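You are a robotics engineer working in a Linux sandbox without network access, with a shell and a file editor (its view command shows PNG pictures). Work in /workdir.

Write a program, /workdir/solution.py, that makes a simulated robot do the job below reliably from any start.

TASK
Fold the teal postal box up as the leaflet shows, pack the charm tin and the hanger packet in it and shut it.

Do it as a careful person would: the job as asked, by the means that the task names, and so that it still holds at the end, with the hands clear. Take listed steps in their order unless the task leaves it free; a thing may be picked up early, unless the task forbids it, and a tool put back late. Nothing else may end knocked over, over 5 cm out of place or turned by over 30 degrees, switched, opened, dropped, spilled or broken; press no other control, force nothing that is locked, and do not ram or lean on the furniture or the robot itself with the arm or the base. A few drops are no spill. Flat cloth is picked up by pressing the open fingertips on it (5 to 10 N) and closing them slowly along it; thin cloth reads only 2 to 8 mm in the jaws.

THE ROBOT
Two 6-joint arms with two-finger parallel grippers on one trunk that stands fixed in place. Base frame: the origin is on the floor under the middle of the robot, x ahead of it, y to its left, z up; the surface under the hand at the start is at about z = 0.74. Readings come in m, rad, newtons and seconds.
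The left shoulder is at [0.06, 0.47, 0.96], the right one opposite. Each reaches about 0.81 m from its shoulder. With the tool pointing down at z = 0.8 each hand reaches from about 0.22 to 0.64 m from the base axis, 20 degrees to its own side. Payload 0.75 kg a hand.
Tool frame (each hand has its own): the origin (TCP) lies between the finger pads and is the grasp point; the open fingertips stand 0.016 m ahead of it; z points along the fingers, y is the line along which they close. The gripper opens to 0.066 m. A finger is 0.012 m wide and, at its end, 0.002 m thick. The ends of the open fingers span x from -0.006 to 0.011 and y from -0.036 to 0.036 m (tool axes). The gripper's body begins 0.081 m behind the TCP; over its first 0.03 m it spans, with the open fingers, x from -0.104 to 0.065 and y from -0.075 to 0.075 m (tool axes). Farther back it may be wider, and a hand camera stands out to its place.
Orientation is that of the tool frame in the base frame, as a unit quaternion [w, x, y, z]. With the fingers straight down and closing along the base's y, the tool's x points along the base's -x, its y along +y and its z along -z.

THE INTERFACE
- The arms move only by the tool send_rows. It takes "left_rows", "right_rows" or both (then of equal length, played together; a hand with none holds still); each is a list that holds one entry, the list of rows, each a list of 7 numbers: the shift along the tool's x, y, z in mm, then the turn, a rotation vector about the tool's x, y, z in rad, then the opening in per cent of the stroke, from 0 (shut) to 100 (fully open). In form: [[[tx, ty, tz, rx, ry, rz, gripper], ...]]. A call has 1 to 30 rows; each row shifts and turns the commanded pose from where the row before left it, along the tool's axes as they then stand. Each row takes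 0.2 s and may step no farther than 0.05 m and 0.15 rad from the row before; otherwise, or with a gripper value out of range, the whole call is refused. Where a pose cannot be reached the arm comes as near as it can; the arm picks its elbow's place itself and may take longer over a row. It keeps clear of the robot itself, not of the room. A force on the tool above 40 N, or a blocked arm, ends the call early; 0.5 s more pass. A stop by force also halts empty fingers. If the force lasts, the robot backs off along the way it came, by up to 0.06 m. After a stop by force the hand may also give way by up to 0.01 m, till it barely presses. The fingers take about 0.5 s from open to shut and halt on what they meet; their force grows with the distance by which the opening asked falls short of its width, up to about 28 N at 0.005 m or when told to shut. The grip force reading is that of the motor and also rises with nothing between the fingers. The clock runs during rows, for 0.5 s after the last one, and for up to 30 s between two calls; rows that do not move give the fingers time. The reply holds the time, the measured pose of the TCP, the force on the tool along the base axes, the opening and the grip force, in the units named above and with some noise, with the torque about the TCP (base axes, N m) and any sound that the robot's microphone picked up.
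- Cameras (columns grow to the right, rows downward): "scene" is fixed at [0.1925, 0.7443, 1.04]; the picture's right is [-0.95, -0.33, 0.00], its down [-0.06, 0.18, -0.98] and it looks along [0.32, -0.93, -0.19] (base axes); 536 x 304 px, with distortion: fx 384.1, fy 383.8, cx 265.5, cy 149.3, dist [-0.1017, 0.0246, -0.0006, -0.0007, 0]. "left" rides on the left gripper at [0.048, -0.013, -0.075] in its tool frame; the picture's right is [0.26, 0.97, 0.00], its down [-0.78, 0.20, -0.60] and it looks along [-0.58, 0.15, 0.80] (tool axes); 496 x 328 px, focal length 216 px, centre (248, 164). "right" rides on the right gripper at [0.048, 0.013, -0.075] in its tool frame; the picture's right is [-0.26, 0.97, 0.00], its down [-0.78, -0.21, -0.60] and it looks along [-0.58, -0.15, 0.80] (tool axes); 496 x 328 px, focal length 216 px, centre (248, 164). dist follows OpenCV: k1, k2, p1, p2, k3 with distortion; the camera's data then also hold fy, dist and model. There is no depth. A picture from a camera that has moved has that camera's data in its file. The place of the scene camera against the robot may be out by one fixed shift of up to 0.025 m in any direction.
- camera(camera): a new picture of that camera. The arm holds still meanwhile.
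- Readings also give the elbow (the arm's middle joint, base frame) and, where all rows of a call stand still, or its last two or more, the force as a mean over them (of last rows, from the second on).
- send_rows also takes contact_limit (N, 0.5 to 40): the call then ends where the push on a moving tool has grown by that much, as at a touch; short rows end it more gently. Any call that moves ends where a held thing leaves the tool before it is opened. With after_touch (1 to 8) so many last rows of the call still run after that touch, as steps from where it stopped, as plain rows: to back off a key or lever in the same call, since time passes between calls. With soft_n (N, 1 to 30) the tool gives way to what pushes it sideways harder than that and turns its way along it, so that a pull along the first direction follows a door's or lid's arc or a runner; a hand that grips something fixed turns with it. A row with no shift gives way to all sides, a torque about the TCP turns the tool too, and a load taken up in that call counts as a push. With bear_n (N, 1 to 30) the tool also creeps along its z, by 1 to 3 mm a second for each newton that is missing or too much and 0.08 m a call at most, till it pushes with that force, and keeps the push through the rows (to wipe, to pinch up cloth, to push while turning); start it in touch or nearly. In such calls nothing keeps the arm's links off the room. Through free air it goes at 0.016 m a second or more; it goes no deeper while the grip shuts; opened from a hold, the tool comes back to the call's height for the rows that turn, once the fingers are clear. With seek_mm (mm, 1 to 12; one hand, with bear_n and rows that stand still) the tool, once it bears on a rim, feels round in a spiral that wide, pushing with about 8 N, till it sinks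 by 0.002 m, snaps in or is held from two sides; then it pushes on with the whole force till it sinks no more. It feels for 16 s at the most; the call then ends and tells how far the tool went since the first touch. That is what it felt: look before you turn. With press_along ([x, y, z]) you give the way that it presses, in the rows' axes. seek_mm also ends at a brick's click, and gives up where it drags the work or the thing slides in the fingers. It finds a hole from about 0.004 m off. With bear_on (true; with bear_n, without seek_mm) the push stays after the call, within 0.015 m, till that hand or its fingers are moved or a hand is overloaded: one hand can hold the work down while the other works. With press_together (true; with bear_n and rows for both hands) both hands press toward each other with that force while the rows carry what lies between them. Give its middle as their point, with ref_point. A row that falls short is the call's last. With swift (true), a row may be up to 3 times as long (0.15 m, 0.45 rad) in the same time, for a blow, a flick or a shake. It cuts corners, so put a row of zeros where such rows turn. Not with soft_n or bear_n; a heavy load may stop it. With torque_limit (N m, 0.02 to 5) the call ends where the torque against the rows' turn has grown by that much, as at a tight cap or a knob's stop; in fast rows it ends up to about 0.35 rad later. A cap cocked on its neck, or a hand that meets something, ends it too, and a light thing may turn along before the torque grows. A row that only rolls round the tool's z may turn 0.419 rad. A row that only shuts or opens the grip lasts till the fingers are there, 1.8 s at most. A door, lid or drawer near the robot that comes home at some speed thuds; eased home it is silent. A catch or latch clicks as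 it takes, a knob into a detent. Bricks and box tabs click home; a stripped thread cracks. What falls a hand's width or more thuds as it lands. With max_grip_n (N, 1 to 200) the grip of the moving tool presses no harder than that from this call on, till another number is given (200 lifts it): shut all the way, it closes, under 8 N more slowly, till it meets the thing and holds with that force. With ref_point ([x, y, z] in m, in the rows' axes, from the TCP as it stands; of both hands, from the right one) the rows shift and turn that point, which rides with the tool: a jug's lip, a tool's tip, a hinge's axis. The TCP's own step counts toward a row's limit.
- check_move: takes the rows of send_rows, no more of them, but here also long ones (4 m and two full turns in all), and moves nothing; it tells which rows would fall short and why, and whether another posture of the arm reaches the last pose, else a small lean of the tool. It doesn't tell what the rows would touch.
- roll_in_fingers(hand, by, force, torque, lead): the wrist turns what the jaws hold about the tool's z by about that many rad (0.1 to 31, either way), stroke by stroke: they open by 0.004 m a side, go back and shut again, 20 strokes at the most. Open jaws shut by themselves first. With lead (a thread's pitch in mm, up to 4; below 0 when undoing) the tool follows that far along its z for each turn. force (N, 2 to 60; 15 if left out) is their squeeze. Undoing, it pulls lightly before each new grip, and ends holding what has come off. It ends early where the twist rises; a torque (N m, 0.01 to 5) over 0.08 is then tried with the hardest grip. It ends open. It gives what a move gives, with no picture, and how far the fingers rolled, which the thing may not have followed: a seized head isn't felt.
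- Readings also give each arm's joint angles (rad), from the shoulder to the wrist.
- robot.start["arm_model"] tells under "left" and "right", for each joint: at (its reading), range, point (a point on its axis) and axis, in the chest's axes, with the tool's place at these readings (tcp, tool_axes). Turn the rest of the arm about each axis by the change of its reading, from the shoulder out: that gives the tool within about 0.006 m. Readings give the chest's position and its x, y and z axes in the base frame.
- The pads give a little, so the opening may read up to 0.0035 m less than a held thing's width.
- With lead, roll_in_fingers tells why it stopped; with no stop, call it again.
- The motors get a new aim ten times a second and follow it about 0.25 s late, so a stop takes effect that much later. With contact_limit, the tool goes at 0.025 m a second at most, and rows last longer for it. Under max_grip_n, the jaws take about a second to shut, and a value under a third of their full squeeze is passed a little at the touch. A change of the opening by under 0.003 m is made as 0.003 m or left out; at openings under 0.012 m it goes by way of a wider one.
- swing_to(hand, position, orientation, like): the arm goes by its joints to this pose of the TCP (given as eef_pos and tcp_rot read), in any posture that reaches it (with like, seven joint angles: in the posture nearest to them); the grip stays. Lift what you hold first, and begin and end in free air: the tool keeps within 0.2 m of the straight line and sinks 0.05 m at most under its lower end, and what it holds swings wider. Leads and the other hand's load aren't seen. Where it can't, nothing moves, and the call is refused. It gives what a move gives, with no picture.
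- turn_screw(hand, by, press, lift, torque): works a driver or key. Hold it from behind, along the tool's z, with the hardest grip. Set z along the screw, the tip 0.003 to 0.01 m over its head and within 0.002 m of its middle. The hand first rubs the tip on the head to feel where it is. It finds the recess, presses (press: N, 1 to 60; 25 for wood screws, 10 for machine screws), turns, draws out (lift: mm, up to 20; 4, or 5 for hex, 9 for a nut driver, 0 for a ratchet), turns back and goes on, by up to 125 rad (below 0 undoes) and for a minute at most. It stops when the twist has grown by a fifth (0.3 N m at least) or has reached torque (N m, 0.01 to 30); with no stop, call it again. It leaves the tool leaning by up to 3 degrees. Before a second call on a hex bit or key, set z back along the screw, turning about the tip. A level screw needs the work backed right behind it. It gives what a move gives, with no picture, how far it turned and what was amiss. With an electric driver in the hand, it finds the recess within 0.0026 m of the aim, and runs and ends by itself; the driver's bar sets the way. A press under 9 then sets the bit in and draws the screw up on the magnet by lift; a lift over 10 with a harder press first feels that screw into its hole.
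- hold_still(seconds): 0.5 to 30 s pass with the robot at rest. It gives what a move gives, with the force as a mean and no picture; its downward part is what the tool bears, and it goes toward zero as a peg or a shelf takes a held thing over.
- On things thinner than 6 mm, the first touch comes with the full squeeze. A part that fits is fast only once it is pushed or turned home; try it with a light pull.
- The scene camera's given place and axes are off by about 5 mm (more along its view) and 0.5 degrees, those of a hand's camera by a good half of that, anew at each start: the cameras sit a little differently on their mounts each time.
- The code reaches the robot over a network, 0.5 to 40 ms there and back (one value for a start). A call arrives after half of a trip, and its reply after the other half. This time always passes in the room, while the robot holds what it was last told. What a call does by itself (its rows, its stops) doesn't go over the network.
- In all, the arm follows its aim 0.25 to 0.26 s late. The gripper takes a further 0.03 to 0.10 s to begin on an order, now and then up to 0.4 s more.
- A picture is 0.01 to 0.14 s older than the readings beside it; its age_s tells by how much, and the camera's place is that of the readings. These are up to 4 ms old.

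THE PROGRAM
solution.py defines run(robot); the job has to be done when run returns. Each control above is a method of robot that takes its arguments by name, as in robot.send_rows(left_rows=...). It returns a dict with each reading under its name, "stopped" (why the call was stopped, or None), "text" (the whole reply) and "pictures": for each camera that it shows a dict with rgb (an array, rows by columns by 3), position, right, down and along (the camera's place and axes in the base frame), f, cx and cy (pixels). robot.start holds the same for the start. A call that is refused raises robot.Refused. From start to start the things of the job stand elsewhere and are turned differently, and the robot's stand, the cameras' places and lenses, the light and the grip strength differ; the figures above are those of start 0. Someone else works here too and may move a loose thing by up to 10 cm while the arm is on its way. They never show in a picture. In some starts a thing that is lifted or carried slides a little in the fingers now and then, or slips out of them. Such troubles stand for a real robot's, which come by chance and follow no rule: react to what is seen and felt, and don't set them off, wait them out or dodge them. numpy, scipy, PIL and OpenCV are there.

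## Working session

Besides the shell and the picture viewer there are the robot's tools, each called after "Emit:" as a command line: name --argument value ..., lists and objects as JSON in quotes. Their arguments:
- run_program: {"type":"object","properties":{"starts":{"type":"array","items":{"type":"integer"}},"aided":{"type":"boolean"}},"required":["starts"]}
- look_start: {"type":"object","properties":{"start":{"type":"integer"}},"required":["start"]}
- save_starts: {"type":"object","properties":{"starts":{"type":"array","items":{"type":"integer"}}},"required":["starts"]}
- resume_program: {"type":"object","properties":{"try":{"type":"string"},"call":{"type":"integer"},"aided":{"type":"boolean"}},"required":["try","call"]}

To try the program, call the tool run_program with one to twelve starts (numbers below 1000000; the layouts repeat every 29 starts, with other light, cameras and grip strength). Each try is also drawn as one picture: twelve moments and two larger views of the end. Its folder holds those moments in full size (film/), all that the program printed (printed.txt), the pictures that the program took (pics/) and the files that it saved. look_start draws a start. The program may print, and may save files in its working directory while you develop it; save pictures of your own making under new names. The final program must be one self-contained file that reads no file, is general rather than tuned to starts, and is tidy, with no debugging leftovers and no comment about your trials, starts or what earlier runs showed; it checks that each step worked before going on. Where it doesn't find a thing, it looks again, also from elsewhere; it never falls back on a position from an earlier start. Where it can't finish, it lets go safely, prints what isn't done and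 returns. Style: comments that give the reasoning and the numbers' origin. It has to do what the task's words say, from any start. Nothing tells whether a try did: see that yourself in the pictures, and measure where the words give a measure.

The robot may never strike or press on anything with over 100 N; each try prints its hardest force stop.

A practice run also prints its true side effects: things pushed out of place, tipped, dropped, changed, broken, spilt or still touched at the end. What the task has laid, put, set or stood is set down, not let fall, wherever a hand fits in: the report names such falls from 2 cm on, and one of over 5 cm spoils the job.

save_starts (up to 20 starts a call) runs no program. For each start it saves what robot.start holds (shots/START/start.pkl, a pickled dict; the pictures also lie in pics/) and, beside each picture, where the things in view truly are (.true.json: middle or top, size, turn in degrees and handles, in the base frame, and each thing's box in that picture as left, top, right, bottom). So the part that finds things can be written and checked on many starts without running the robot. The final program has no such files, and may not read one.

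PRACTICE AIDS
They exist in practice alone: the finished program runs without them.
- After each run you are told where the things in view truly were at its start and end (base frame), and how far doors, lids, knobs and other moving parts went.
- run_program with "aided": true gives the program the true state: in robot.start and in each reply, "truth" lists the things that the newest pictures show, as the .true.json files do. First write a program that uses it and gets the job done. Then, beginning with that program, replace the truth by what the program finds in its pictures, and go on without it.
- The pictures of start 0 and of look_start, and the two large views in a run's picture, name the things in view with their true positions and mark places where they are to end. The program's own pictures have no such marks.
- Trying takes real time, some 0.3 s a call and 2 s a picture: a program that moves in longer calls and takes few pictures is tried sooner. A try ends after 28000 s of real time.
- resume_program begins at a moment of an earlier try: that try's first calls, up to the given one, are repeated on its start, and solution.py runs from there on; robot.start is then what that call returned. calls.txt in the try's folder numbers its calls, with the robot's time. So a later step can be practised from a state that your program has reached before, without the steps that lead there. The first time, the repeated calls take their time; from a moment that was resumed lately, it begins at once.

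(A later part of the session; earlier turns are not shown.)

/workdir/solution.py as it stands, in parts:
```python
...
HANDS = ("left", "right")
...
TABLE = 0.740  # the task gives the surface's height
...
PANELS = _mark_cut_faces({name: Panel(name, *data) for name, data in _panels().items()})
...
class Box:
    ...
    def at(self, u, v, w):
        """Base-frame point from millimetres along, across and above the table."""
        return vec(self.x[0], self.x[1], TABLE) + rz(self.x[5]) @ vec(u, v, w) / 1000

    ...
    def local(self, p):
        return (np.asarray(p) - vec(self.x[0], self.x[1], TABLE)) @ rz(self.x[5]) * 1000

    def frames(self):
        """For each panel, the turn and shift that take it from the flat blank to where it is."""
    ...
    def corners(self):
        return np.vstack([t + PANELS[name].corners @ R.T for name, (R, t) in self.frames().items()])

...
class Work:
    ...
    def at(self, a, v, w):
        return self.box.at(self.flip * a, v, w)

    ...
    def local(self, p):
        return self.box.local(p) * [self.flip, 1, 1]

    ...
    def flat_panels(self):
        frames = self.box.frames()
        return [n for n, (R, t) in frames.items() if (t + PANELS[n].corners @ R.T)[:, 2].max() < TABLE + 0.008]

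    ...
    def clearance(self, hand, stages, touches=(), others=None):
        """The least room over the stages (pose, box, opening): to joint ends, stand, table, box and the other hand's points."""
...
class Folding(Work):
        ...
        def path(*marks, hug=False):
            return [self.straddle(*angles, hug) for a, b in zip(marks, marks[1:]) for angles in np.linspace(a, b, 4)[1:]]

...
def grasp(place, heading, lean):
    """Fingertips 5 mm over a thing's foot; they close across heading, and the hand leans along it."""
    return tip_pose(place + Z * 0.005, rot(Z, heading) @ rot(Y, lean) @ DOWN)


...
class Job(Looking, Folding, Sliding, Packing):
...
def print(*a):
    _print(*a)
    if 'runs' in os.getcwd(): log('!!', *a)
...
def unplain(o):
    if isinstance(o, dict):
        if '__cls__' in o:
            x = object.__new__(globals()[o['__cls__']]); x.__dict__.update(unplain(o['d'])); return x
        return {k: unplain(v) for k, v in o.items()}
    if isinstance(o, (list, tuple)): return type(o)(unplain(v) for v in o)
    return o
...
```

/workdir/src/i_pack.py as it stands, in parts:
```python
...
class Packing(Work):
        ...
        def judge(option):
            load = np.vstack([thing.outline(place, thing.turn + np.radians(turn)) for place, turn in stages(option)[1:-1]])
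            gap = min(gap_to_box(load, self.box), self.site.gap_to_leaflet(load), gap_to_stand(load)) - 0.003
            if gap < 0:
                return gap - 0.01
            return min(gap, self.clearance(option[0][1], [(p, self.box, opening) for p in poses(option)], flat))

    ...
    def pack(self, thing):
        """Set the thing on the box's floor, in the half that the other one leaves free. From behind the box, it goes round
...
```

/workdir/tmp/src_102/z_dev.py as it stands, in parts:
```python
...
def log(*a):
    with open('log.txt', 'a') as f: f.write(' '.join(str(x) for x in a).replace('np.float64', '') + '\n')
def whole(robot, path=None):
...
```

```bash
cd /workdir && cat src/d_rig.py src/h_shift.py
```

```text
# ---------------------------------------------------------------- moving the arms
# The force readings are drowned in the joints' friction. So forces are set through the joints' springs instead, by
# commanding a pose beyond the true one, and contact is told from where the fingertips come to rest.
STROKE = 0.066
TIP = vec(0.0034, 0, 0.0161)  # the middle of the fingers' ends in the tool frame
STIFFNESS = vec(100, 320, 240, 25, 130, 25)  # N m per rad at each joint, as measured by pressing on the table
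SAG = np.radians([0, 1.05, 0.8, 4, 3, 0])  # how far each joint droops per unit of weight(), as measured in free air


class Setback(Exception):
    """A step can't go on as planned; the hands back off and the program looks again."""


class Stopped(Setback):
    """The robot ended a move early."""


def between(a, b, s):
    return a[0] + (b[0] - a[0]) * s, a[1] @ expm(logm(a[1].T @ b[1]) * s)


def weight(hand, q):
    """The moment of the upper arm, the forearm and the hand about each joint, in m times their share of mass."""
    _, R, axes, points = fk(hand, q, True)
    links = (1, 0.5, points[1:3].mean(0)), (2, 1.0, points[2:4].mean(0)), (5, 1.3, points[3] + R[:, 2] * 0.08)
    return sum(mass * (np.cross(Z, middle - points) * axes).sum(1) * (np.arange(6) <= last) for last, mass, middle in links)


class Arm:
    """What the program keeps track of for one arm."""

    def __init__(self, hand, width):
        self.hand, self.width = hand, width
        self.q = self.aim = self.command = None  # joint angles and true pose aimed at, and the pose asked of the robot
        self.drag = np.zeros(3)  # which way friction holds back waist, shoulder and elbow, -1 to 1
        self.bias = np.zeros(3)  # what else they are found to trail by
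        self.push = np.zeros(3)  # the force wanted at the fingertips
        self.pushing = np.zeros(3)  # the force commanded so far; it follows push by 3 N a row
        self.unsure = True  # whether command may differ from the robot's own

    def trail(self):
        """How far each joint comes to rest from its command."""
        load = weight(self.hand, self.q)
        lag = SAG * load
        lag[:3] += self.bias + self.drag * np.radians([0.12, 0.33 + 0.4 * abs(load[1]), 0.38])
        return lag


class Rig:
    """The robot, moved in true poses (position, axes) and with forces."""

    def __init__(self, robot):
        self.robot, self.reading, self.clicks = robot, robot.start, 0
        self.eyes = Eyes()
        self.arms = {h: Arm(h, self.width(h)) for h in HANDS}
        for h in HANDS:
            self.resync(h)

    def read(self, hand):
        return np.array(self.reading[hand + "_eef_pos"]), from_quat(self.reading[hand + "_tcp_rot"])

    def joints(self, hand):
        return np.delete(self.reading[hand + "_joint angles"], 2)

    def width(self, hand):
        return self.reading[hand + "_grip_width"]

    def pose(self, hand):
        return self.eyes.true_pose(hand, *self.read(hand), self.joints(hand))

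    def resync(self, hand):
        """Start afresh from where the arm is."""
        arm = self.arms[hand]
        arm.q, arm.aim, arm.unsure = self.joints(hand), self.pose(hand), True
        arm.drag, arm.bias, arm.push, arm.pushing = np.zeros((4, 3))
        arm.command = fk(hand, arm.q - arm.trail())

    def restate(self, hand):
        """After a row fell short the robot's commanded pose isn't known; an absolute move makes it known again."""
        p, R = self.arms[hand].command
        try:
            self.reading = self.call("swing_to", hand=hand, position=p.tolist(), orientation=to_quat(R),
                                     like=list(self.reading[hand + "_joint angles"]))
            self.arms[hand].unsure = False
        except self.robot.Refused:
            pass

    def _command(self, hand, pose):
        """The pose to ask for so that the hand truly comes to rest at pose."""
        arm = self.arms[hand]
        q = min((wrap(ik(hand, *pose, flip)[0] - self.eyes.offsets(hand) - arm.q) for flip in (False, True)),
                key=lambda step: np.abs(step).sum()) + arm.q
        q[[3, 5]] = np.clip(q[[3, 5]], -3.03, 3.03)
        dq = q - arm.q
        arm.drag = np.clip(arm.drag - dq[:3] / 0.001, -1, 1)
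        arm.bias = arm.bias * np.exp(-np.abs(dq[:5]).max() / 0.3)
        arm.q, arm.aim = q, pose
        q = q - arm.trail()
        change = arm.push - arm.pushing
        arm.pushing = arm.pushing + change * min(1, 3 / (np.linalg.norm(change) + 1e-9))
        p, R, axes, points = fk(hand, q, True)
        q += np.cross(axes, p + R[:, 2] * 0.016 - points) @ arm.pushing / STIFFNESS
        return fk(hand, q)

    def play(self, paths, widths=None, pushes=None, **options):
        """Run the hands along lists of true poses, one row each."""
        count = len(next(iter(paths.values())))
        widths = {h: np.broadcast_to((widths or {}).get(h, self.arms[h].width), count) for h in paths}
        pushes = {h: np.broadcast_to((pushes or {}).get(h, self.arms[h].push), (count, 3)) for h in paths}
        extra = max(0, max(self.ramp(h) for h in paths) - count)
        pushes = {h: np.pad(f, ((0, extra), (0, 0)), "edge") for h, f in pushes.items()}
        paths = {h: path + path[-1:] * extra for h, path in paths.items()}
        widths = {h: np.pad(w, (0, extra), "edge") for h, w in widths.items()}
        count += extra
        for first in range(0, count, 30):
            rows = {}
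            for h, path in paths.items():
                arm, out = self.arms[h], []
                for pose, arm.width, arm.push in list(zip(path, widths[h], pushes[h]))[first:first + 30]:
                    (p0, R0), (p1, R1) = arm.command, self._command(h, pose)
                    # A row may step 0.05 m and 0.15 rad; what is beyond that is made up in the next one.
                    need = max(np.linalg.norm(p1 - p0) / 0.049, np.linalg.norm(logm(R0.T @ R1)) / 0.149)
                    arm.command = p1, R1 = between((p0, R0), (p1, R1), 1 / max(1, need))
                    opening = np.clip(100 * arm.width / STROKE, 0, 100)
                    out.append([float(v) for v in (*(R0.T @ (p1 - p0) * 1000), *logm(R0.T @ R1), opening)])
                rows[h + "_rows"] = [out]
            try:
                self.reading = self.call("send_rows", **rows, **options)
                why = self.reading["stopped"]
            except self.robot.Refused as refusal:
                why = "refused: %s" % refusal
            if why or "out of reach" in self.reading["text"]:
                # A stop resets the commands of both arms, also of one that only holds.
                for h in HANDS if why else paths:
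                    self.resync(h)
                raise Stopped(why or "a pose was out of reach")

    def ramp(self, hand):
        """How many rows the force needs to reach what is wanted."""
        return int(np.ceil(np.linalg.norm(self.arms[hand].push - self.arms[hand].pushing) / 3 - 1e-6))

    def bear(self, pushes):
        """Change the forces that the hands put on what they touch, without moving them."""
        for h, push in pushes.items():
            self.arms[h].push = push
        self.play({h: [self.arms[h].aim] for h in pushes})

    def call(self, name, **args):
        reply = getattr(self.robot, name)(**args)
        self.clicks += str(reply.get("heard")).count("click")
        return reply

    def move(self, ways, step=0.025, turn=0.11, widths=None, rows=1, **options):
        """Go through each hand's list of poses in straight lines, at most step m and turn rad a row."""
        ways = {h: [self.arms[h].aim] + (w if isinstance(w, list) else [w]) for h, w in ways.items()}
        paths = {h: [] for h in ways}
        for i in range(len(next(iter(ways.values()))) - 1):
            count = max(rows, *(int(np.ceil(max(np.linalg.norm(w[i + 1][0] - w[i][0]) / step,
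                                                np.linalg.norm(logm(w[i][1].T @ w[i + 1][1])) / turn)))
                                for w in ways.values()))
            for h, w in ways.items():
                paths[h] += [between(w[i], w[i + 1], (k + 1) / count) for k in range(count)]
        self.play(paths, widths, **options)

    def route(self, hand, pose):
        """Poses along the straight line in joint space, which stays clear of the wrist's singular stretch."""
        start, end = self.arms[hand].q + self.eyes.offsets(hand), ik(hand, *pose)[0]
        count = int(np.abs(end - start).max() / 0.25) + 2
        return [fk(hand, start + (end - start) * (k + 1) / count) for k in range(count)]

    def travel(self, poses, widths=None, **options):
        """A long move through free air; where the hands would come near each other, one goes after the other."""
        for h in poses:
            if self.arms[h].unsure:
                self.restate(h)
        routes = {h: self.route(h, pose) for h, pose in poses.items()}

        def in_turn(waiting):
            ways = {h: [self.arms[h].aim] * len(routes[HANDS[h == "left"]]) * (h == waiting) + r for h, r in routes.items()}
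            count = max(len(way) for way in ways.values())
            return {h: way + way[-1:] * (count - len(way)) for h, way in ways.items()}

        def gap(ways):
            return min(0.03, *(gap_between(*(hand_points(pose, STROKE)[::3] for pose in pair)) for pair in zip(*ways.values())))

        self.move(max(map(in_turn, (None,) + HANDS), key=gap) if len(poses) > 1 else routes, 0.035, 0.12, widths, **options)

    def error(self, hand):
        """How far the fingertips are from their aim."""
        return tip_of(self.pose(hand)) - tip_of(self.arms[hand].aim)

    def give(self, hand):
        """How far the fingertips give way to a newton, by the joints' springs (3 x 3)."""
        p, R, axes, points = fk(hand, self.joints(hand), True)
        J = np.cross(axes, p + R[:, 2] * 0.016 - points)
        return (J.T / STIFFNESS) @ J

    def follow(self, hand, poses, widths, normals, force, most=18.0, holder=None):
        """Push a panel round its crease. The crease's force is only roughly known and the arm is soft, so after
        each pose the push along the panel's normal is changed by what makes up the finger's lag. Returns that push."""
        arm = self.arms[hand]
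        for pose, width, normal in zip(poses, widths, normals):
            for _ in range(3):
                arm.push = normal * force
                dragged = self.error(holder) * [1, 1, 0] if holder else 0
                self.squeeze(hand, (pose[0] + dragged, pose[1]), width, 0.006, 1)
                lag = -self.error(hand) @ normal
                force = np.clip(force + np.clip(0.7 * lag / (normal @ self.give(hand) @ normal), -3, 3), 0, most)
                if lag < 0.003:
                    break
            self.followed(hand)
            if self.error(hand) @ normal < -0.012 or np.linalg.norm(self.error(hand)) > 0.02:
                raise Setback("a panel doesn't give way")
        return force

    def trim(self, hand):
        """In free air, what is left of the fingertips' error is made up by waist, shoulder and elbow."""
        arm = self.arms[hand]
        p, R, axes, points = fk(hand, self.joints(hand), True)
        off = np.linalg.solve(np.cross(axes[:3], tip_of((p, R)) - points[:3]).T, self.error(hand))
        arm.bias = np.clip(arm.bias + 0.7 * off, -0.012, 0.012)
        arm.drag = np.where(np.abs(off) > 0.001, np.sign(off), arm.drag)

    def settle(self, *hands, within=0.0013, tries=4):
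        for _ in range(tries):
            off = [h for h in hands if np.linalg.norm(self.error(h)) > within]
            if not off:
                return True
            for h in off:
                self.trim(h)
            self.play({h: [self.arms[h].aim] for h in off})
        return all(np.linalg.norm(self.error(h)) < 2 * within for h in hands)

    def grip(self, hand, width, **options):
        self.play({hand: [self.arms[hand].aim] * 2}, {hand: width}, **options)

    def squeeze(self, hand, pose, width, step=0.004, rows=3, **options):
        """A slow move with card between the jaws. As the card gives way, the robot may take it for lost and stop."""
        pushes = {h: arm.push for h, arm in self.arms.items()}
        for tries_left in (2, 1, 0):
            try:
                return self.move({hand: pose}, step, widths={hand: width}, rows=rows, **options)
            except Stopped as stop:
                if "left the tool" not in str(stop) or not tries_left:
                    raise
                for h in HANDS:
                    self.restate(h)
                self.bear(pushes)

    def look(self, camera):
        return View(camera, self.call("camera", camera=camera)["pictures"][camera], self.reading)


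def tip_pose(point, R, width=0.0, side=0):
    """The tool pose that puts a fingertip's inner edge (side -1 or 1; 0: the shut pair's end) at point."""
    return point - R @ (TIP + Y * side * width / 2), R


def tip_of(pose):
    return pose[0] + pose[1] @ TIP


def lowest(R, width):
    """How far the fingers' lowest corner lies under the tool's origin."""
    return -min((finger(width, s, True) @ R[2]).min() for s in (-1, 1))


# ---------------------------------------------------------------- sliding the box about
def _press_places():
    """Places for a fingertip, well inside the panels and spread over the whole blank."""
    places = {("base", 0, -10), ("back", 0, 80), ("lid", 0, 165)}
    for s, tag in ((1, "R"), (-1, "L")):
        places |= {("fear" + tag, s * 96, -72), ("bear" + tag, s * 96, 72), ("wing" + tag, s * 87, 150),
                   ("inner", s * 40, -118), ("flap", s * 40, 206)}
    return sorted(places)


# Each hand leans to its own side, so that the two can work 7 cm apart.
DRAG = {h: frame(vec(0.1, SIGN[h] * 0.5, -1), x=vec(-1, -SIGN[h], 0)) for h in HANDS}


class Sliding(Work):
    def way_to(self, goal):
        """The blank's poses on the way to goal. It turns about its own middle and keeps off the leaflet's foot."""
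        turn = wrap(goal.x[5] - self.box.x[5])
        start, end = self.box.at(0, 42, 0), goal.at(0, 42, 0)
        count = int(max(np.linalg.norm(end - start) / 0.03, abs(turn) / 0.17)) + 1
        stages = [self.box]
        for s in np.arange(1, count + 1) / count:
            stage = self.box.copy()
            stage.x[5] += turn * s
            stage.x[:2] += (start + (end - start) * s - stage.at(0, 42, 0))[:2]
            stage.x[:2] -= self.site.leaflet[1][:2] * max(0, 0.012 - self.site.gap_to_leaflet(stage.corners()))
            stages.append(stage)
        return stages

    def plan_slide(self, stages):
        """The two places to bear on that take the blank farthest along its way, and that part of the way."""
        flat = self.flat_panels()
        places = [(u, v) for name, u, v in _press_places() if name in flat]
        reach = {}
        for h, place in product(HANDS, places):
            reach[h, place] = 0
            for stage in stages:
                point = stage.at(*place, 2.8)
                if point[0] < 0.28 or self.site.inside(point) < 0.015 \
                        or self.clearance(h, [(tip_pose(point, DRAG[h]), stage, 0.0)], flat) < 0.003:
                    break
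                reach[h, place] += 1
        best = None
        for pair in permutations(places, 2):
            apart = np.array([stage.at(*pair[0], 0) - stage.at(*pair[1], 0) for stage in stages])
            n = min(reach["left", pair[0]], reach["right", pair[1]], (list(apart[:, 1] > 0.07) + [False]).index(False))
            length = np.linalg.norm(apart[0])
            if n > 1 and length > 0.08 and (best is None or n + length > best[0]):
                best = n + length, dict(zip(HANDS, pair)), stages[:n]
        if best is None:
            raise Setback("no two places on the blank are in reach")
        return best[1:]

    def slide(self, goal):
        """Drag the blank toward the pose goal with a finger of each hand bearing on it."""
        rig = self.rig
        places, stages = self.plan_slide(self.way_to(goal))
        self.approach({h: tip_pose(self.box.at(*places[h], 2.8), DRAG[h]) for h in HANDS}, dict.fromkeys(HANDS, 0.0))
        for h in HANDS:
            self.press(h, self.box.at(*places[h], 2.8), DRAG[h], 0.0, 9)
        tips = {h: self.box.local(tip_of(rig.pose(h))) for h in HANDS}
        for self.box in stages[1:]:
            ways = {h: tip_pose(self.box.at(*tips[h]), DRAG[h]) for h in HANDS}
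            for h in HANDS:
                # 9 N holds the card to the pad; 5 N is about what the table's friction then takes.
                rig.arms[h].push = -Z * 9 + unit(ways[h][0] - rig.arms[h].aim[0]) * 5
            rig.move(ways, 0.006)
        for h in HANDS:
            rig.arms[h].aim = rig.pose(h)[0], DRAG[h]
            self.release(h, 0.09)

    def handles(self):
        """Upright walls that can be pinched: panel and place on it, in mm."""
        sides = [("side" + tag, (s * 100, 0, 0)) for tag, s in (("R", 1), ("L", -1)) if 75 < self.box["side" + tag] < 110]
        return [("front", (0, -76, 3.3))] + sides if self.box.rolled() else sides

    def drag(self, goal):
        """Take the box by an upright wall and slide it to the pose goal."""
        rig = self.rig
        way = self.way_to(goal)

        def stage(box, option):
            (name, point), lean, hand, camera = option
            A = box.frames()[name][0]
            R = frame(-rot(A[:, 2], lean) @ A @ PANELS[name].outward, y=camera * A[:, 2])
            return tip_pose(box.on(name, *point), R), box, 0.03

        def judge(option):
            return self.clearance(option[2], [stage(box, option) for box in (way[0], way[-1])], [option[0][0], "top", "inner"])

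        option = self.choose(product(self.handles(), (0, 25, -25), (self.front_hand, self.lid_hand), (-1, 1)), judge)
        hand, poses = option[2], [stage(box, option)[0] for box in way]
        self.approach({hand: poses[0]}, {hand: 0.03}, poses)
        rig.move({hand: poses[0]}, 0.012)
        rig.settle(hand, tries=2)
        rig.grip(hand, 0.0, max_grip_n=12)
        rig.move({hand: poses[1:]}, 0.01, 0.05)
        rig.settle(hand, within=0.002, tries=2)
        rig.grip(hand, 0.03)
        self.box = way[-1]
        self.withdraw(hand)
```

```bash
cd /workdir && grep -n "packing\|packet\|tin" runs/110_start40/log.txt | head -60; ls runs/110_start40/ck_* | tail -20; head -5 runs/110_start40/log.txt
```

```text
3:  charm tin #49 0.87 [393.  100.5] 0 err [4.  1.5] 91 z0.748
4:  hanger packet #49 0.83 [ 355.5 -279. ] 24 err [2.5 2. ] 23 z0.748
8:== moving the charm tin aside #49
10:  charm tin #52 0.93 [393. 102.] 0 err [4. 3.] 91 z0.748
14:  charm tin #67 0.94 [390.  221.5] 0 err [4.  2.5] 91 z0.748
16:== moving the hanger packet aside #72
18:  hanger packet #75 0.84 [ 355.5 -280.5] 24 err [2.5 0.5] 23 z0.748
22:  hanger packet #87 0.86 [ 361.5 -368.5] 30 err [2.5 1.5] 29 z0.748
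126:== moving the charm tin aside #454
128:  charm tin #457 0.94 [390.  221.5] 0 err [4.  2.5] 91 z0.748
132:  charm tin #470 0.94 [390. 240.] 0 err [3. 2.] 91 z0.748
164:== packing #669
166:  charm tin #672 0.88 [391.5 241.5] 0 err [4.5 3.5] 91 z0.748
170:  charm tin #686 0.96 [356.2  66.7] 0 err [3.2 2.7] 91 z0.751
172:== packing #691
174:!! packing: no room for the hand
176:== packing #697
178:!! packing: no room for the hand
180:== packing #703
182:!! packing: no room for the hand
184:== packing #709
186:!! packing: no room for the hand
188:== packing #715
190:!! packing: no room for the hand
192:== packing #721
194:!! packing: no room for the hand
196:== packing #727
198:!! packing: no room for the hand
200:== packing #733
202:!! packing: no room for the hand
204:== packing #739
206:!! packing: no room for the hand
208:== packing #745
210:!! packing: no room for the hand
212:== packing #751
214:!! packing: no room for the hand
216:== packing #757
218:!! packing: no room for the hand
220:== packing #763
222:!! packing: no room for the hand
224:!! UNFINISHED packing
runs/110_start40/ck_544.pkl
runs/110_start40/ck_589.pkl
runs/110_start40/ck_636.pkl
runs/110_start40/ck_669.pkl
runs/110_start40/ck_691.pkl
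runs/110_start40/ck_697.pkl
runs/110_start40/ck_703.pkl
runs/110_start40/ck_709.pkl
runs/110_start40/ck_715.pkl
runs/110_start40/ck_72.pkl
runs/110_start40/ck_721.pkl
runs/110_start40/ck_727.pkl
runs/110_start40/ck_733.pkl
runs/110_start40/ck_739.pkl
runs/110_start40/ck_745.pkl
runs/110_start40/ck_751.pkl
runs/110_start40/ck_757.pkl
runs/110_start40/ck_763.pkl
runs/110_start40/ck_769.pkl
runs/110_start40/ck_92.pkl
surveyed (0.3049 -0.0781 261.6)  0.89 | true (0.3010 -0.0800 -98.0)  [8, 9, 9, 9, 9, 9, 9, 9, 7, 8, 9, 7, 9, 8, 8, 8, 8, 9, 9, 9, 9, 8, 6, 9, 8]
  site [(0.94, 90, 0.331), (0.69, 180, -0.199), (0.92, -90, 0.464), (0.95, -2, 0.602)]
  charm tin #49 0.87 [393.  100.5] 0 err [4.  1.5] 91 z0.748
  hanger packet #49 0.83 [ 355.5 -279. ] 24 err [2.5 2. ] 23 z0.748
middle 0.0 flip -1
```

```bash
cd /workdir && grep -n "packing\|packet\|tin" runs/110_start43/log.txt | head -70; head -5 runs/110_start43/log.txt
```

```text
3:  charm tin #49 0.90 [339.  103.5] 0 err [3.  2.5] 58 z0.748
4:  hanger packet #49 0.77 [ 331.5 -312. ] 24 err [10.5  1. ] 27 z0.748
8:== moving the charm tin aside #49
10:  charm tin #52 0.94 [339.  103.5] 0 err [3.  2.5] 58 z0.748
14:  charm tin #64 0.94 [340.  221.5] 0 err [2.  3.5] 58 z0.748
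16:== moving the hanger packet aside #69
18:  hanger packet #72 0.89 [ 330.  -310.5] 27 err [9.  2.5] 27 z0.748
22:  hanger packet #85 0.89 [ 331.5 -370. ] 30 err [9.5 3. ] 29 z0.748
133:== moving the charm tin aside #483
135:  charm tin #486 0.94 [340.  221.5] 0 err [2.  3.5] 58 z0.748
139:  charm tin #501 0.95 [340.  241.5] 0 err [1.  2.5] 58 z0.748
142:  charm tin #522 0.64 [343. 249.] 0 err [ 4. 10.] 58 z0.748
150:  charm tin #557 0.68 [340.  241.5] 0 err [1.  2.5] 58 z0.748
168:  charm tin #665 0.61 [340. 249.] 0 err [ 1. 10.] 58 z0.748
180:  charm tin #725 0.71 [340. 243.] 0 err [1. 4.] 58 z0.748
187:== packing #762
189:  charm tin #765 0.92 [340.  241.5] 0 err [1.  2.5] 58 z0.748
193:  charm tin #780 0.95 [348.4  64.7] 0 err [5.4 2.7] 59 z0.751
196:== packing #788
198:!! packing: no room for the hand
201:== packing #797
203:!! packing: no room for the hand
206:== packing #806
208:!! packing: no room for the hand
211:== packing #815
213:  hanger packet #818 0.86 [ 331.5 -370. ] 30 err [9.5 3. ] 29 z0.748
217:  charm tin #835 0.36 [352.5  68.5] 0 err [9.5 6.5] 59 z0.751
218:  hanger packet #835 0.92 [408.5  72.8] 60 err [8.5 6.8] 60 z0.751
221:== packing #843
222:  charm tin #856 0.93 [355.5  39. ] 0 err [5.5 2. ] 55 z0.751
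225:== shutting the lid #863
surveyed (0.3541 -0.1372 254.3)  0.91 | true (0.3460 -0.1400 -107.0)  [8, 9, 9, 9, 9, 9, 9, 9, 8, 8, 9, 9, 8, 7, 8, 8, 8, 9, 8, 9, 9, 8, 8, 8, 9]
  site [(0.95, 90, 0.287), (0.98, 180, -0.199), (0.9, -90, 0.508), (0.93, 6, 0.576)]
  charm tin #49 0.90 [339.  103.5] 0 err [3.  2.5] 58 z0.748
  hanger packet #49 0.77 [ 331.5 -312. ] 24 err [10.5  1. ] 27 z0.748
middle 0.0 flip -1
```

```bash
cd /workdir && cat > tmp/pc.py <<'EOF'
import sys,pickle,os,time; sys.path.insert(0,'/workdir')
from solution import *
import solution
def load(path):
    d,extra=pickle.load(open('/workdir/runs/'+path,'rb'))
    g=object.__new__(Rig); g.__dict__.update(unplain(d))
    j=Job(g); j.__dict__.update(unplain(extra))
    j.chosen=lambda s,o: setattr(j,'last',(s,o))
    return j
if __name__=='__main__':
    j=load(sys.argv[1]); print(j.box, j.flip, j.middle, [(t.name,t.place,j.local(t.place)) for t in j.things])
    print('top', (j.box.corners()[:,2].max()-TABLE)*1000)
    for n,(R,t) in j.box.frames().items():
        if n in('back','lid','flap','wingL','wingR'): print(n, j.local(t+PANELS[n].corners@R.T).round().tolist())
    th=j.things[1]
    for hand in HANDS:
      for a,v in product((-135,-120,120,135),(437,300,240,180,120,60,15,-30)):
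        out=''
        for lean in (0,12,22,35):
            best=max((j.clearance(hand,[(grasp(j.at(a,v,48),h,l),j.box,0.044)],j.flat_panels()),h,l) for h in range(0,360,30) for l in {lean,-lean})
            out+=' %.3f/%d/%d'%best
        print(hand,a,v,out)
EOF
python3 tmp/pc.py 110_start40/ck_691.pkl
```

```text
(0.3873 0.0670 183.1) front=89 top=80 inner=99 back=18 lid=28 flap=74 sideR=91 fearR=89 bearR=94 wingR=105 sideL=91 fearL=89 bearL=92 wingL=107 -1 0.0 [('charm tin', array([0.4, 0.1, 0.7]), array([-30.9,   0. ,   2.8])), ('hanger packet', array([ 0.4, -0.4,  0.7]), array([-49.3, 433.4,   0. ]))]
top 109.61668921868973
back [[-76.0, 54.0, 1.0], [-76.0, 91.0, 13.0], [77.0, 91.0, 13.0], [76.0, 54.0, 1.0]]
lid [[-72.0, 91.0, 13.0], [-72.0, 159.0, 84.0], [72.0, 159.0, 83.0], [72.0, 91.0, 13.0]]
flap [[-67.0, 159.0, 84.0], [-55.0, 144.0, 110.0], [56.0, 144.0, 109.0], [67.0, 159.0, 83.0]]
wingR [[-72.0, 94.0, 16.0], [-70.0, 92.0, 24.0], [-67.0, 90.0, 37.0], [-64.0, 97.0, 63.0], [-64.0, 123.0, 91.0], [-72.0, 155.0, 79.0]]
wingL [[72.0, 155.0, 79.0], [63.0, 124.0, 90.0], [63.0, 97.0, 63.0], [67.0, 91.0, 36.0], [70.0, 92.0, 24.0], [72.0, 94.0, 15.0]]
left -135 437  -0.009/180/0 -0.009/270/-12 -0.010/270/-22 -0.013/270/-35
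left -135 300  -0.008/120/0 -0.008/300/-12 -0.009/300/-22 -0.013/300/-35
left -135 240  -0.007/120/0 -0.008/300/-12 0.003/120/22 0.014/90/35
left -135 180  -0.007/120/0 0.020/90/12 0.017/270/-22 0.011/270/-35
left -135 120  0.029/30/0 0.031/180/12 0.024/270/-22 0.013/240/-35
left -135 60  0.045/180/0 0.039/0/12 0.034/210/-22 0.031/210/-35
left -135 15  0.041/180/0 0.045/180/-12 0.041/180/-22 0.033/180/-35
left -135 -30  0.038/180/0 0.040/180/-12 0.042/210/-22 0.037/210/-35
left -120 437  -0.009/90/0 -0.009/300/-12 -0.010/300/-22 -0.013/300/-35
left -120 300  -0.008/120/0 -0.008/300/-12 -0.009/300/-22 -0.013/300/-35
left -120 240  -0.007/120/0 -0.008/300/-12 -0.002/120/22 0.016/90/35
left -120 180  -0.007/120/0 0.013/150/12 0.015/120/22 0.008/300/-35
left -120 120  0.026/0/0 0.032/180/12 0.022/300/-22 0.019/90/35
left -120 60  0.039/180/0 0.040/180/12 0.028/210/-22 0.023/210/-35
left -120 15  0.038/180/0 0.037/180/12 0.031/180/-22 0.028/180/-35
left -120 -30  0.034/180/0 0.035/180/12 0.030/210/-22 0.027/210/-35
left 120 437  -0.009/120/0 -0.010/300/-12 -0.011/300/-22 -0.013/300/-35
left 120 300  -0.009/120/0 -0.009/300/-12 -0.010/300/-22 -0.013/300/-35
left 120 240  -0.008/120/0 -0.009/300/-12 -0.010/300/-22 -0.013/300/-35
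left 120 180  -0.008/120/0 -0.008/300/-12 -0.009/300/-22 -0.013/300/-35
left 120 120  -0.007/120/0 -0.008/300/-12 -0.009/300/-22 0.007/300/-35
left 120 60  -0.007/120/0 0.010/120/12 0.028/150/22 0.027/330/-35
left 120 15  -0.006/150/0 0.028/330/-12 0.031/0/-22 0.027/0/-35
left 120 -30  0.025/180/0 0.032/0/-12 0.030/0/-22 0.025/0/-35
left 135 437  -0.009/120/0 -0.010/300/-12 -0.011/300/-22 -0.013/300/-35
left 135 300  -0.009/120/0 -0.009/300/-12 -0.010/300/-22 -0.013/300/-35
left 135 240  -0.008/120/0 -0.009/300/-12 -0.010/300/-22 -0.013/300/-35
left 135 180  -0.008/120/0 -0.008/300/-12 -0.009/300/-22 -0.013/300/-35
left 135 120  -0.008/120/0 -0.008/300/-12 -0.009/300/-22 0.017/120/35
left 135 60  -0.007/150/0 -0.007/330/-12 0.024/150/22 0.034/330/-35
left 135 15  -0.007/150/0 0.025/120/12 0.036/300/-22 0.034/0/-35
left 135 -30  0.018/120/0 0.037/330/-12 0.040/330/-22 0.033/0/-35
right -135 437  0.040/150/0 0.048/150/-12 0.065/0/22 0.079/0/35
right -135 300  0.048/180/0 0.046/150/-12 0.060/150/-22 0.066/330/35
right -135 240  0.045/180/0 0.042/180/-12 0.039/330/22 0.039/150/-35
right -135 180  0.030/150/0 0.031/0/12 0.020/120/-22 0.021/120/-35
right -135 120  0.026/210/0 0.030/330/12 0.017/60/22 0.012/60/35
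right -135 60  0.034/180/0 0.038/180/-12 0.030/180/-22 0.008/180/-35
right -135 15  0.032/180/0 0.031/150/-12 0.034/150/-22 0.015/120/-35
right -135 -30  0.015/270/0 0.018/120/-12 0.019/120/-22 0.016/120/-35
right -120 437  0.043/0/0 0.062/0/12 0.080/0/22 0.082/330/35
right -120 300  0.052/180/0 0.061/150/-12 0.064/150/-22 0.067/330/35
right -120 240  0.040/180/0 0.036/150/-12 0.038/300/22 0.046/300/35
right -120 180  0.028/0/0 0.027/180/12 0.016/90/-22 0.014/300/35
right -120 120  0.024/0/0 0.026/180/12 0.015/270/-22 0.011/270/-35
right -120 60  0.039/180/0 0.032/210/-12 0.018/210/-22 0.006/90/-35
right -120 15  0.033/180/0 0.030/150/-12 0.029/150/-22 0.016/150/-35
right -120 -30  0.009/270/0 0.022/120/-12 0.022/120/-22 0.022/120/-35
right 120 437  0.033/150/0 0.052/150/12 0.049/330/-22 0.049/120/35
right 120 300  0.044/150/0 0.051/150/12 0.052/330/-22 0.041/330/-35
right 120 240  0.035/180/0 0.041/90/-12 0.039/60/-22 0.033/90/-35
right 120 180  0.019/180/0 0.023/180/12 0.019/120/-22 0.022/270/35
right 120 120  -0.008/210/0 0.015/180/12 0.011/210/22 0.004/90/-35
right 120 60  -0.008/240/0 -0.008/60/-12 0.012/30/-22 0.009/90/-35
right 120 15  -0.009/240/0 -0.009/60/-12 -0.010/60/-22 0.017/210/35
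right 120 -30  -0.009/240/0 -0.009/60/-12 -0.010/60/-22 -0.003/240/35
right 135 437  0.019/210/0 0.038/150/12 0.042/150/22 0.042/150/35
right 135 300  0.032/180/0 0.047/150/12 0.047/0/-22 0.036/330/-35
right 135 240  0.030/180/0 0.039/180/12 0.043/240/22 0.030/60/-35
right 135 180  0.010/240/0 0.028/180/12 0.026/270/22 0.024/90/-35
right 135 120  -0.008/210/0 0.015/240/12 0.018/270/22 0.015/90/-35
right 135 60  -0.008/240/0 -0.009/60/-12 0.011/240/22 0.008/90/-35
right 135 15  -0.009/240/0 -0.009/60/-12 -0.010/60/-22 0.012/60/-35
right 135 -30  -0.009/240/0 -0.009/60/-12 -0.010/60/-22 -0.014/60/-35
```

```bash
cd /workdir && cat > tmp/pc2.py <<'EOF'
import sys; sys.path.insert(0,'/workdir/tmp')
from pc import *
j=load(sys.argv[1]); th=j.things[1]; j.carried=th
def choose(options,judge,enough=0.01):
    for o in options:
        t=time.time(); s=judge(o)
        print('%.1f'%o[0][0],o[0][1:],[j.local(p).round()[:2].tolist() for p in o[1]],'%.3f'%s,'%.2fs'%(time.time()-t))
    sys.exit()
j.choose=choose
j.pack(th)
EOF
python3 tmp/pc2.py 110_start40/ck_691.pkl | sed 's/np.float64//g' | head -70
```

```text
0.1 ('right', -22, (210.0), (-180.0), 0) [] -0.014 0.00s
0.1 ('right', -22, (210.0), (-180.0), 0) [[-120.0, 433.0], [-120.0, 15.0]] -0.527 0.02s
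0.1 ('right', -22, (210.0), (-180.0), 0) [[120.0, 433.0], [120.0, 15.0]] -0.527 0.02s
0.1 ('right', 22, (29.999999999999996), (-180.0), 0) [] -0.014 0.00s
0.1 ('right', 22, (29.999999999999996), (-180.0), 0) [[-120.0, 433.0], [-120.0, 15.0]] -0.526 0.02s
0.1 ('right', 22, (29.999999999999996), (-180.0), 0) [[120.0, 433.0], [120.0, 15.0]] -0.525 0.02s
0.5 ('right', -22, (210.0), (-120.0), 0) [] -0.013 0.00s
0.5 ('right', -22, (210.0), (-120.0), 0) [[-120.0, 433.0], [-120.0, 15.0]] -0.527 0.02s
0.5 ('right', -22, (210.0), (-120.0), 0) [[120.0, 433.0], [120.0, 15.0]] -0.527 0.02s
0.8 ('right', -22, (210.0), (-150.0), 0) [] -0.014 0.00s
0.8 ('right', -22, (210.0), (-150.0), 0) [[-120.0, 433.0], [-120.0, 15.0]] -0.527 0.02s
0.8 ('right', -22, (210.0), (-150.0), 0) [[120.0, 433.0], [120.0, 15.0]] -0.527 0.02s
```

```bash
cd /workdir && sed -n 185,240p runs/110_start43/log.txt | cut -c1-260; grep -h -A1 "^== packing" runs/10[127]_*/log.txt runs/110*/log.txt | grep chose | cut -c1-200 | sed 's/array//g' | head -60
```

```text
  second look (0.3749 0.0701 182.3) front=89 top=80 inner=99 back=21 lid=23 flap=67 sideR=91 fearR=89 bearR=90 wingR=101 sideL=91 fearL=89 bearL=90 wingL=108 0.73
  inspect #762 (0.370 0.066 -179) back=19 lid=26  | m0.79 [4.9 3. ] 1.4 wingL~108
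== packing #762
  chose (((-2.709552484728931), 'left', 0, 330, 0, 0), ()) 0.002
  charm tin #765 0.92 [340.  241.5] 0 err [1.  2.5] 58 z0.748
at     #770 F [ -29.9 -175.7    3.6] e[-2.3 -1.8 -1.4] F[1 1 0] 
got 49.0#771 F [ -29.8 -175.6    2.9] e[-2.1 -1.8 -2.1] F[1 0 3] 
put    #776 F [-29.9   1.7   7. ] e[1.1 0.2 0.2] F[-1 -1  1] 
  charm tin #780 0.95 [348.4  64.7] 0 err [5.4 2.7] 59 z0.751
  second look (0.3747 0.0696 182.4) front=89 top=80 inner=99 back=22 lid=22 flap=67 sideR=91 fearR=89 bearR=90 wingR=102 sideL=91 fearL=89 bearL=90 wingL=108 0.67
  inspect #788  | m0.74 [4.6 3.2] 1.5 wingL~108
== packing #788
  chose (((0.5362275339980788), 'right', 12, (210.0), (0.0), 0), ()) -0.014
!! packing: no room for the hand
  second look (0.3749 0.0693 182.4) front=89 top=80 inner=99 back=21 lid=24 flap=66 sideR=91 fearR=89 bearR=90 wingR=101 sideL=91 fearL=89 bearL=90 wingL=109 0.64
  inspect #797  | m0.73 [4.7 2.9] 1.5 wingL~109
== packing #797
  chose (((0.41735043532175), 'right', 12, (210.0), (0.0), 0), ()) -0.014
!! packing: no room for the hand
  second look (0.3750 0.0684 182.4) front=89 top=80 inner=99 back=20 lid=25 flap=66 sideR=91 fearR=89 bearR=90 wingR=101 sideL=91 fearL=89 bearL=90 wingL=109 0.67
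  inspect #806  | m0.72 [4.8 2.6] 1.5 wingL~109
== packing #806
  chose (((0.3412738441411428), 'right', 12, (210.0), (0.0), 0), ()) -0.014
!! packing: no room for the hand
  second look (0.3747 0.0690 182.4) front=89 top=80 inner=99 back=20 lid=25 flap=66 sideR=91 fearR=89 bearR=90 wingR=101 sideL=91 fearL=89 bearL=90 wingL=109 0.65
  inspect #815  | m0.74 [4.4 2.4] 1.6 wingL~109
== packing #815
  chose (((0.854014412997764), 'right', -12, (29.999999999999996), (30.0), 0), (array([ 0.3, -0.4,  0.7]), array([0.3, 0. , 0.7]))) -0.001
  hanger packet #818 0.86 [ 331.5 -370. ] 30 err [9.5 3. ] 29 z0.748
at     #823 L [-65.5 437.2   2.8] e[-2.8  1.2 -2.2] F[-1  0  8] 
got 35.5#824 L [-64.4 437.1   2.9] e[-1.8  1.1 -2.1] F[-2  0  9] 
put    #831 L [31.1  0.5  8.4] e[ 0.1 -1.   1.6] F[ 0  0 -1] 
  charm tin #835 0.36 [352.5  68.5] 0 err [9.5 6.5] 59 z0.751
  hanger packet #835 0.92 [408.5  72.8] 60 err [8.5 6.8] 60 z0.751
  second look (0.3827 0.0429 178.9) front=89 top=80 inner=99 back=12 lid=24 flap=56 sideR=91 fearR=89 bearR=90 wingR=102 sideL=91 fearL=89 bearL=90 wingL=109 0.64
  inspect #843 (0.377 0.039 178) back=15 lid=21 flap=56  | m0.68 [5.4 2.4] 1.0 wingL~108
== packing #843
  charm tin #856 0.93 [355.5  39. ] 0 err [5.5 2. ] 55 z0.751
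  second look (0.3824 0.0426 178.8) front=89 top=80 inner=99 back=14 lid=23 flap=55 sideR=91 fearR=89 bearR=90 wingR=101 sideL=91 fearL=89 bearL=90 wingL=108 0.59
  inspect #863  | m0.63 [5.1 2.5] 1.0 wingL~109
== shutting the lid #863
  chose -1 -0.004
  chose (45, -1) 0.012
nest   #874 F [  2.5 -54.7  37.5] e[ 2.5 -0.2  2.5] F[  0   6 -21] L [  0.3 213.7  47.5] e[0.3 0.4 0.6] F[ 0 -1 -1] 
root   #889 F [  2.7 -54.2  37.5] e[2.7 0.3 2.5] F[  0   5 -20] L [ 4.6 49.5 48.9] e[ 4.6  0.9 -0.7] F[-4  2  2] 
half   #909 F [  2.7 -54.   37.5] e[2.7 0.5 2.5] F[ -1   4 -20] L [ 5.2 -7.6 82.5] e[ 5.1 -1.2 -1.3] F[-7 10  7] 
over   #913 F [ -0.1 -77.5  54. ] e[-0.1 -0.2 -0.9] F[-1 -1  2] L [ 5.  -8.4 82.5] e[ 4.9 -1.9 -1.3] F[-8 12  8] 
tuck   #914 F [ -0.8 -67.9  44.9] e[-0.8 -2.5 -2.2] F[1 2 1] L [ 4.4 -9.4 83.4] e[ 4.4 -2.9 -0.4] F[-8 12  8] 
tuck   #915 F [ -0.1 -54.7  36.3] e[-0.1 -2.2 -3.2] F[-1  3  4] L [ 4.7 -9.4 83.5] e[ 4.7 -3.  -0.3] F[-8 10  8] 
tuck   #916 F [ -0.3 -48.8  18.5] e[-0.3  1.5 -2.9] F[-4 -4  8] L [  4.3 -14.6  73. ] e[ 4.2 -2.1 -1.1] F[-7  9  5] 
tuck   #917 F [  0.4 -49.4  16.3] e[ 0.4  1.4 -4.3] F[-6 -9 12] L [  5.3 -19.3  70.2] e[ 5.2 -3.7  3.1] F[-7  9  1] 
in     #920 F [  0.4 -49.7  15.9] e[ 0.4  1.1 -4.7] F[-6 -9 12] L [  4.8 -20.6  56.6] e[ 4.7 -2.  -0.8] F[-7 10  3] 
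out    #922 F [ -1.3 -53.7  16.9] e[-1.3  0.5 -8.3] F[ -8 -11  18] L [  4.2 -21.6  56.6] e[ 4.2 -3.  -0.9] F[-8 12  4] 
out    #923 F [ -1.  -59.4  21.8] e[-1.  -0.  -8.3] F[ -8 -11  17] L [  4.2 -21.5  56.3] e[ 4.2 -2.9 -1.2] F[-8 13  5] 
out    #924 F [  1.8 -65.3  30.3] e[ 1.8  0.2 -5.7] F[ -8 -10  15] L [  4.3 -20.9  54.9] e[ 4.3 -2.2 -2.5] F[-8 13  6] 
off    #925 F [ -0.3 -90.5  61.3] e[-0.3  4.1 -4.7] F[ -8 -12  15] L [  4.2 -20.7  54.6] e[ 4.2 -2.1 -2.9] F[-8 13  6] 
  chose ((-1.0666666666666669, 'left', -12, 210, 120, 0), (([0.3, 0.3, 0.7]), ([ 0.3, -0. ,  0.7]))) 0.005
  chose (((-1.9), 'right', -22, (0.0), (0.0), 0), ()) 0.006
  chose (((-2.54899332948647), 'left', 0, 210, 0, 0), ()) 0.005
  chose (((-0.2333333333333334), 'right', -22, (180.0), (-150.0), 0), (([ 0.3, -0.3,  0.7]), ([0.3, 0.1, 0.7]))) 0.005
  chose (((-2.5437434035794726), 'left', 0, 330, 0, 0), ()) 0.005
  chose (((-3.0), 'left', 0, (240.0), (0.0), 0), ()) 0.005
  chose (((-2.3942966727729056), 'left', 0, 330, 0, 0), ()) 0.005
  chose (((-0.2333333333333334), 'right', -22, (180.0), (-150.0), 0), (([ 0.3, -0.4,  0.7]), ([0.3, 0.1, 0.7]))) 0.006
  chose (((-2.6400726891031994), 'left', 0, 330, 0, 0), ()) 0.002
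  chose (((-0.2333333333333334), 'right', -22, (180.0), (-150.0), 0), (([ 0.3, -0.3,  0.7]), ([0.3, 0. , 0.7]))) 0.003
  chose (((-2.736435879086962), 'left', 0, 210, 0, 0), ()) 0.002
  chose (((-0.6333333333333333), 'right', -22, (144.0), (-114.0), 0), (([ 0.3, -0.4,  0.7]), ([0.3, 0.1, 0.7]))) 0.003
  chose (((-1.634999437105247), 'left', -12, 300, 30, 0), (([0.3, 0.4, 0.7]), ([ 0.3, -0.1,  0.7]))) 0.003
  chose (((-3.0), 'right', 0, (240.0), (0.0), 0), ()) 0.002
  chose (((-2.4585296606511795), 'right', 0, 30, 0, 0), ()) 0.002
  chose (((-2.933333333333333), 'right', 0, (84.0), (6.0), 0), ()) 0.002
  chose (((-2.856557042162946), 'left', 0, 330, 0, 0), ()) 0.003
  chose (((-1.4114905108272893), 'right', -22, (24.000000000000004), (6.0), 0), (([ 0.3, -0.3,  0.7]), ([0.3, 0.1, 0.7]))) -0.005
  chose (((-2.1682385062135485), 'left', 0, 180, 30, 0), ()) 0.002
  chose (((0.4574597340641817), 'right', -22, (59.99999999999999), (30.0), 0), (([ 0.3, -0.3,  0.7]), ([0.3, 0.1, 0.7]))) 0.002
  chose (((-2.4378114459297326), 'left', 0, 330, 0, 0), ()) 0.002
  chose (((-2.4141731294054436), 'left', 0, 210, 0, 0), ()) 0.002
  chose (((-0.8999999999999999), 'right', -22, (119.99999999999999), (-89.99999999999999), 0), (([ 0.3, -0.4,  0.7]), ([0.3, 0.1, 0.7]))) 0.003
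  chose (((-2.427445585864206), 'left', 0, 330, 0, 0), ()) 0.002
  chose (((-1.5666666666666667), 'right', 22, (180.0), (30.0), 0), (([ 0.3, -0.3,  0.7]), ([0.3, 0.1, 0.7]))) 0.003
  chose (((-1.4197361793235563), 'left', -12, 330, 0, 0), (([0.3, 0.2, 0.7]), ([ 0.3, -0.1,  0.7]))) 0.003
  chose (((-1.7666666666666666), 'right', -22, (348.0), (12.0), 0), (([ 0.5, -0. ,  0.7]), ([ 0.5, -0. ,  0.7]))) 0.003
  chose (((-2.609718838998519), 'left', 0, 330, 0, 0), ()) 0.002
  chose (((0.5223504494261024), 'right', -22, (210.0), (-120.0), 0), ()) -0.013
  chose (((0.44575373591570155), 'right', -22, (210.0), (-120.0), 0), ()) -0.014
  chose (((0.5183944545916612), 'right', -22, (210.0), (-120.0), 0), ()) -0.014
  chose (((0.596525646819952), 'right', -22, (210.0), (-120.0), 0), ()) -0.014
  chose (((0.10000000000000009), 'right', -22, (210.0), (-180.0), 0), ()) -0.014
  chose (((0.10000000000000009), 'right', -22, (210.0), (-180.0), 0), ()) -0.014
  chose (((0.10000000000000009), 'right', -22, (210.0), (-180.0), 0), ()) -0.014
  chose (((0.10000000000000009), 'right', -22, (210.0), (-180.0), 0), ()) -0.014
  chose (((0.6998306208170271), 'right', -22, (210.0), (-120.0), 0), ()) -0.013
  chose (((0.7650899559105797), 'right', -22, (210.0), (-120.0), 0), ()) -0.014
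  chose (((0.6524956545857625), 'right', -22, (210.0), (-120.0), 0), ()) -0.014
  chose (((0.5459559057930652), 'right', -22, (210.0), (-120.0), 0), ()) -0.013
  chose (((0.6250465638539258), 'right', -22, (210.0), (-120.0), 0), ()) -0.014
  chose (((-2.437870907569482), 'left', 0, 330, 0, 0), ()) 0.002
  chose (((-0.2333333333333334), 'right', -22, (180.0), (-150.0), 0), (([ 0.3, -0.4,  0.7]), ([0.3, 0. , 0.7]))) 0.004
  chose (((-2.709552484728931), 'left', 0, 330, 0, 0), ()) 0.002
  chose (((0.5362275339980788), 'right', 12, (210.0), (0.0), 0), ()) -0.014
  chose (((0.41735043532175), 'right', 12, (210.0), (0.0), 0), ()) -0.014
  chose (((0.3412738441411428), 'right', 12, (210.0), (0.0), 0), ()) -0.014
  chose (((0.854014412997764), 'right', -12, (29.999999999999996), (30.0), 0), (([ 0.3, -0.4,  0.7]), ([0.3, 0. , 0.7]))) -0.001
  chose (((-1.3194213444857146), 'left', -12, 0, -30, 0), (([0.3, 0.4, 0.7]), ([ 0.3, -0.1,  0.7]))) 0.003
  chose (((-2.8666666666666667), 'right', 0, (12.000000000000002), (-12.0), 0), ()) 0.002
  chose (((-0.6762888361560027), 'left', -12, 210, 120, 0), (([0.3, 0.3, 0.7]), ([ 0.3, -0.1,  0.7]))) 0.003
  chose (((-2.933333333333333), 'right', 0, (96.00000000000001), (-6.0), 0), (([ 0.3, -0. ,  0.7]), ([ 0.3, -0.1,  0.7]))) 0.004
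  chose (((-2.293100955022979), 'left', 0, 180, 0, 0), (([0.3, 0. , 0.7]), ([0.3, 0.1, 0.7]))) 0.003
  chose (((-2.293661661128404), 'left', 0, 180, 0, 0), (([0.3, 0. , 0.7]), ([0.3, 0.1, 0.7]))) 0.003
  chose (((-0.2333333333333334), 'right', -22, (180.0), (-150.0), 0), (([ 0.3, -0.3,  0.7]), ([0.3, 0.1, 0.7]))) 0.003
```

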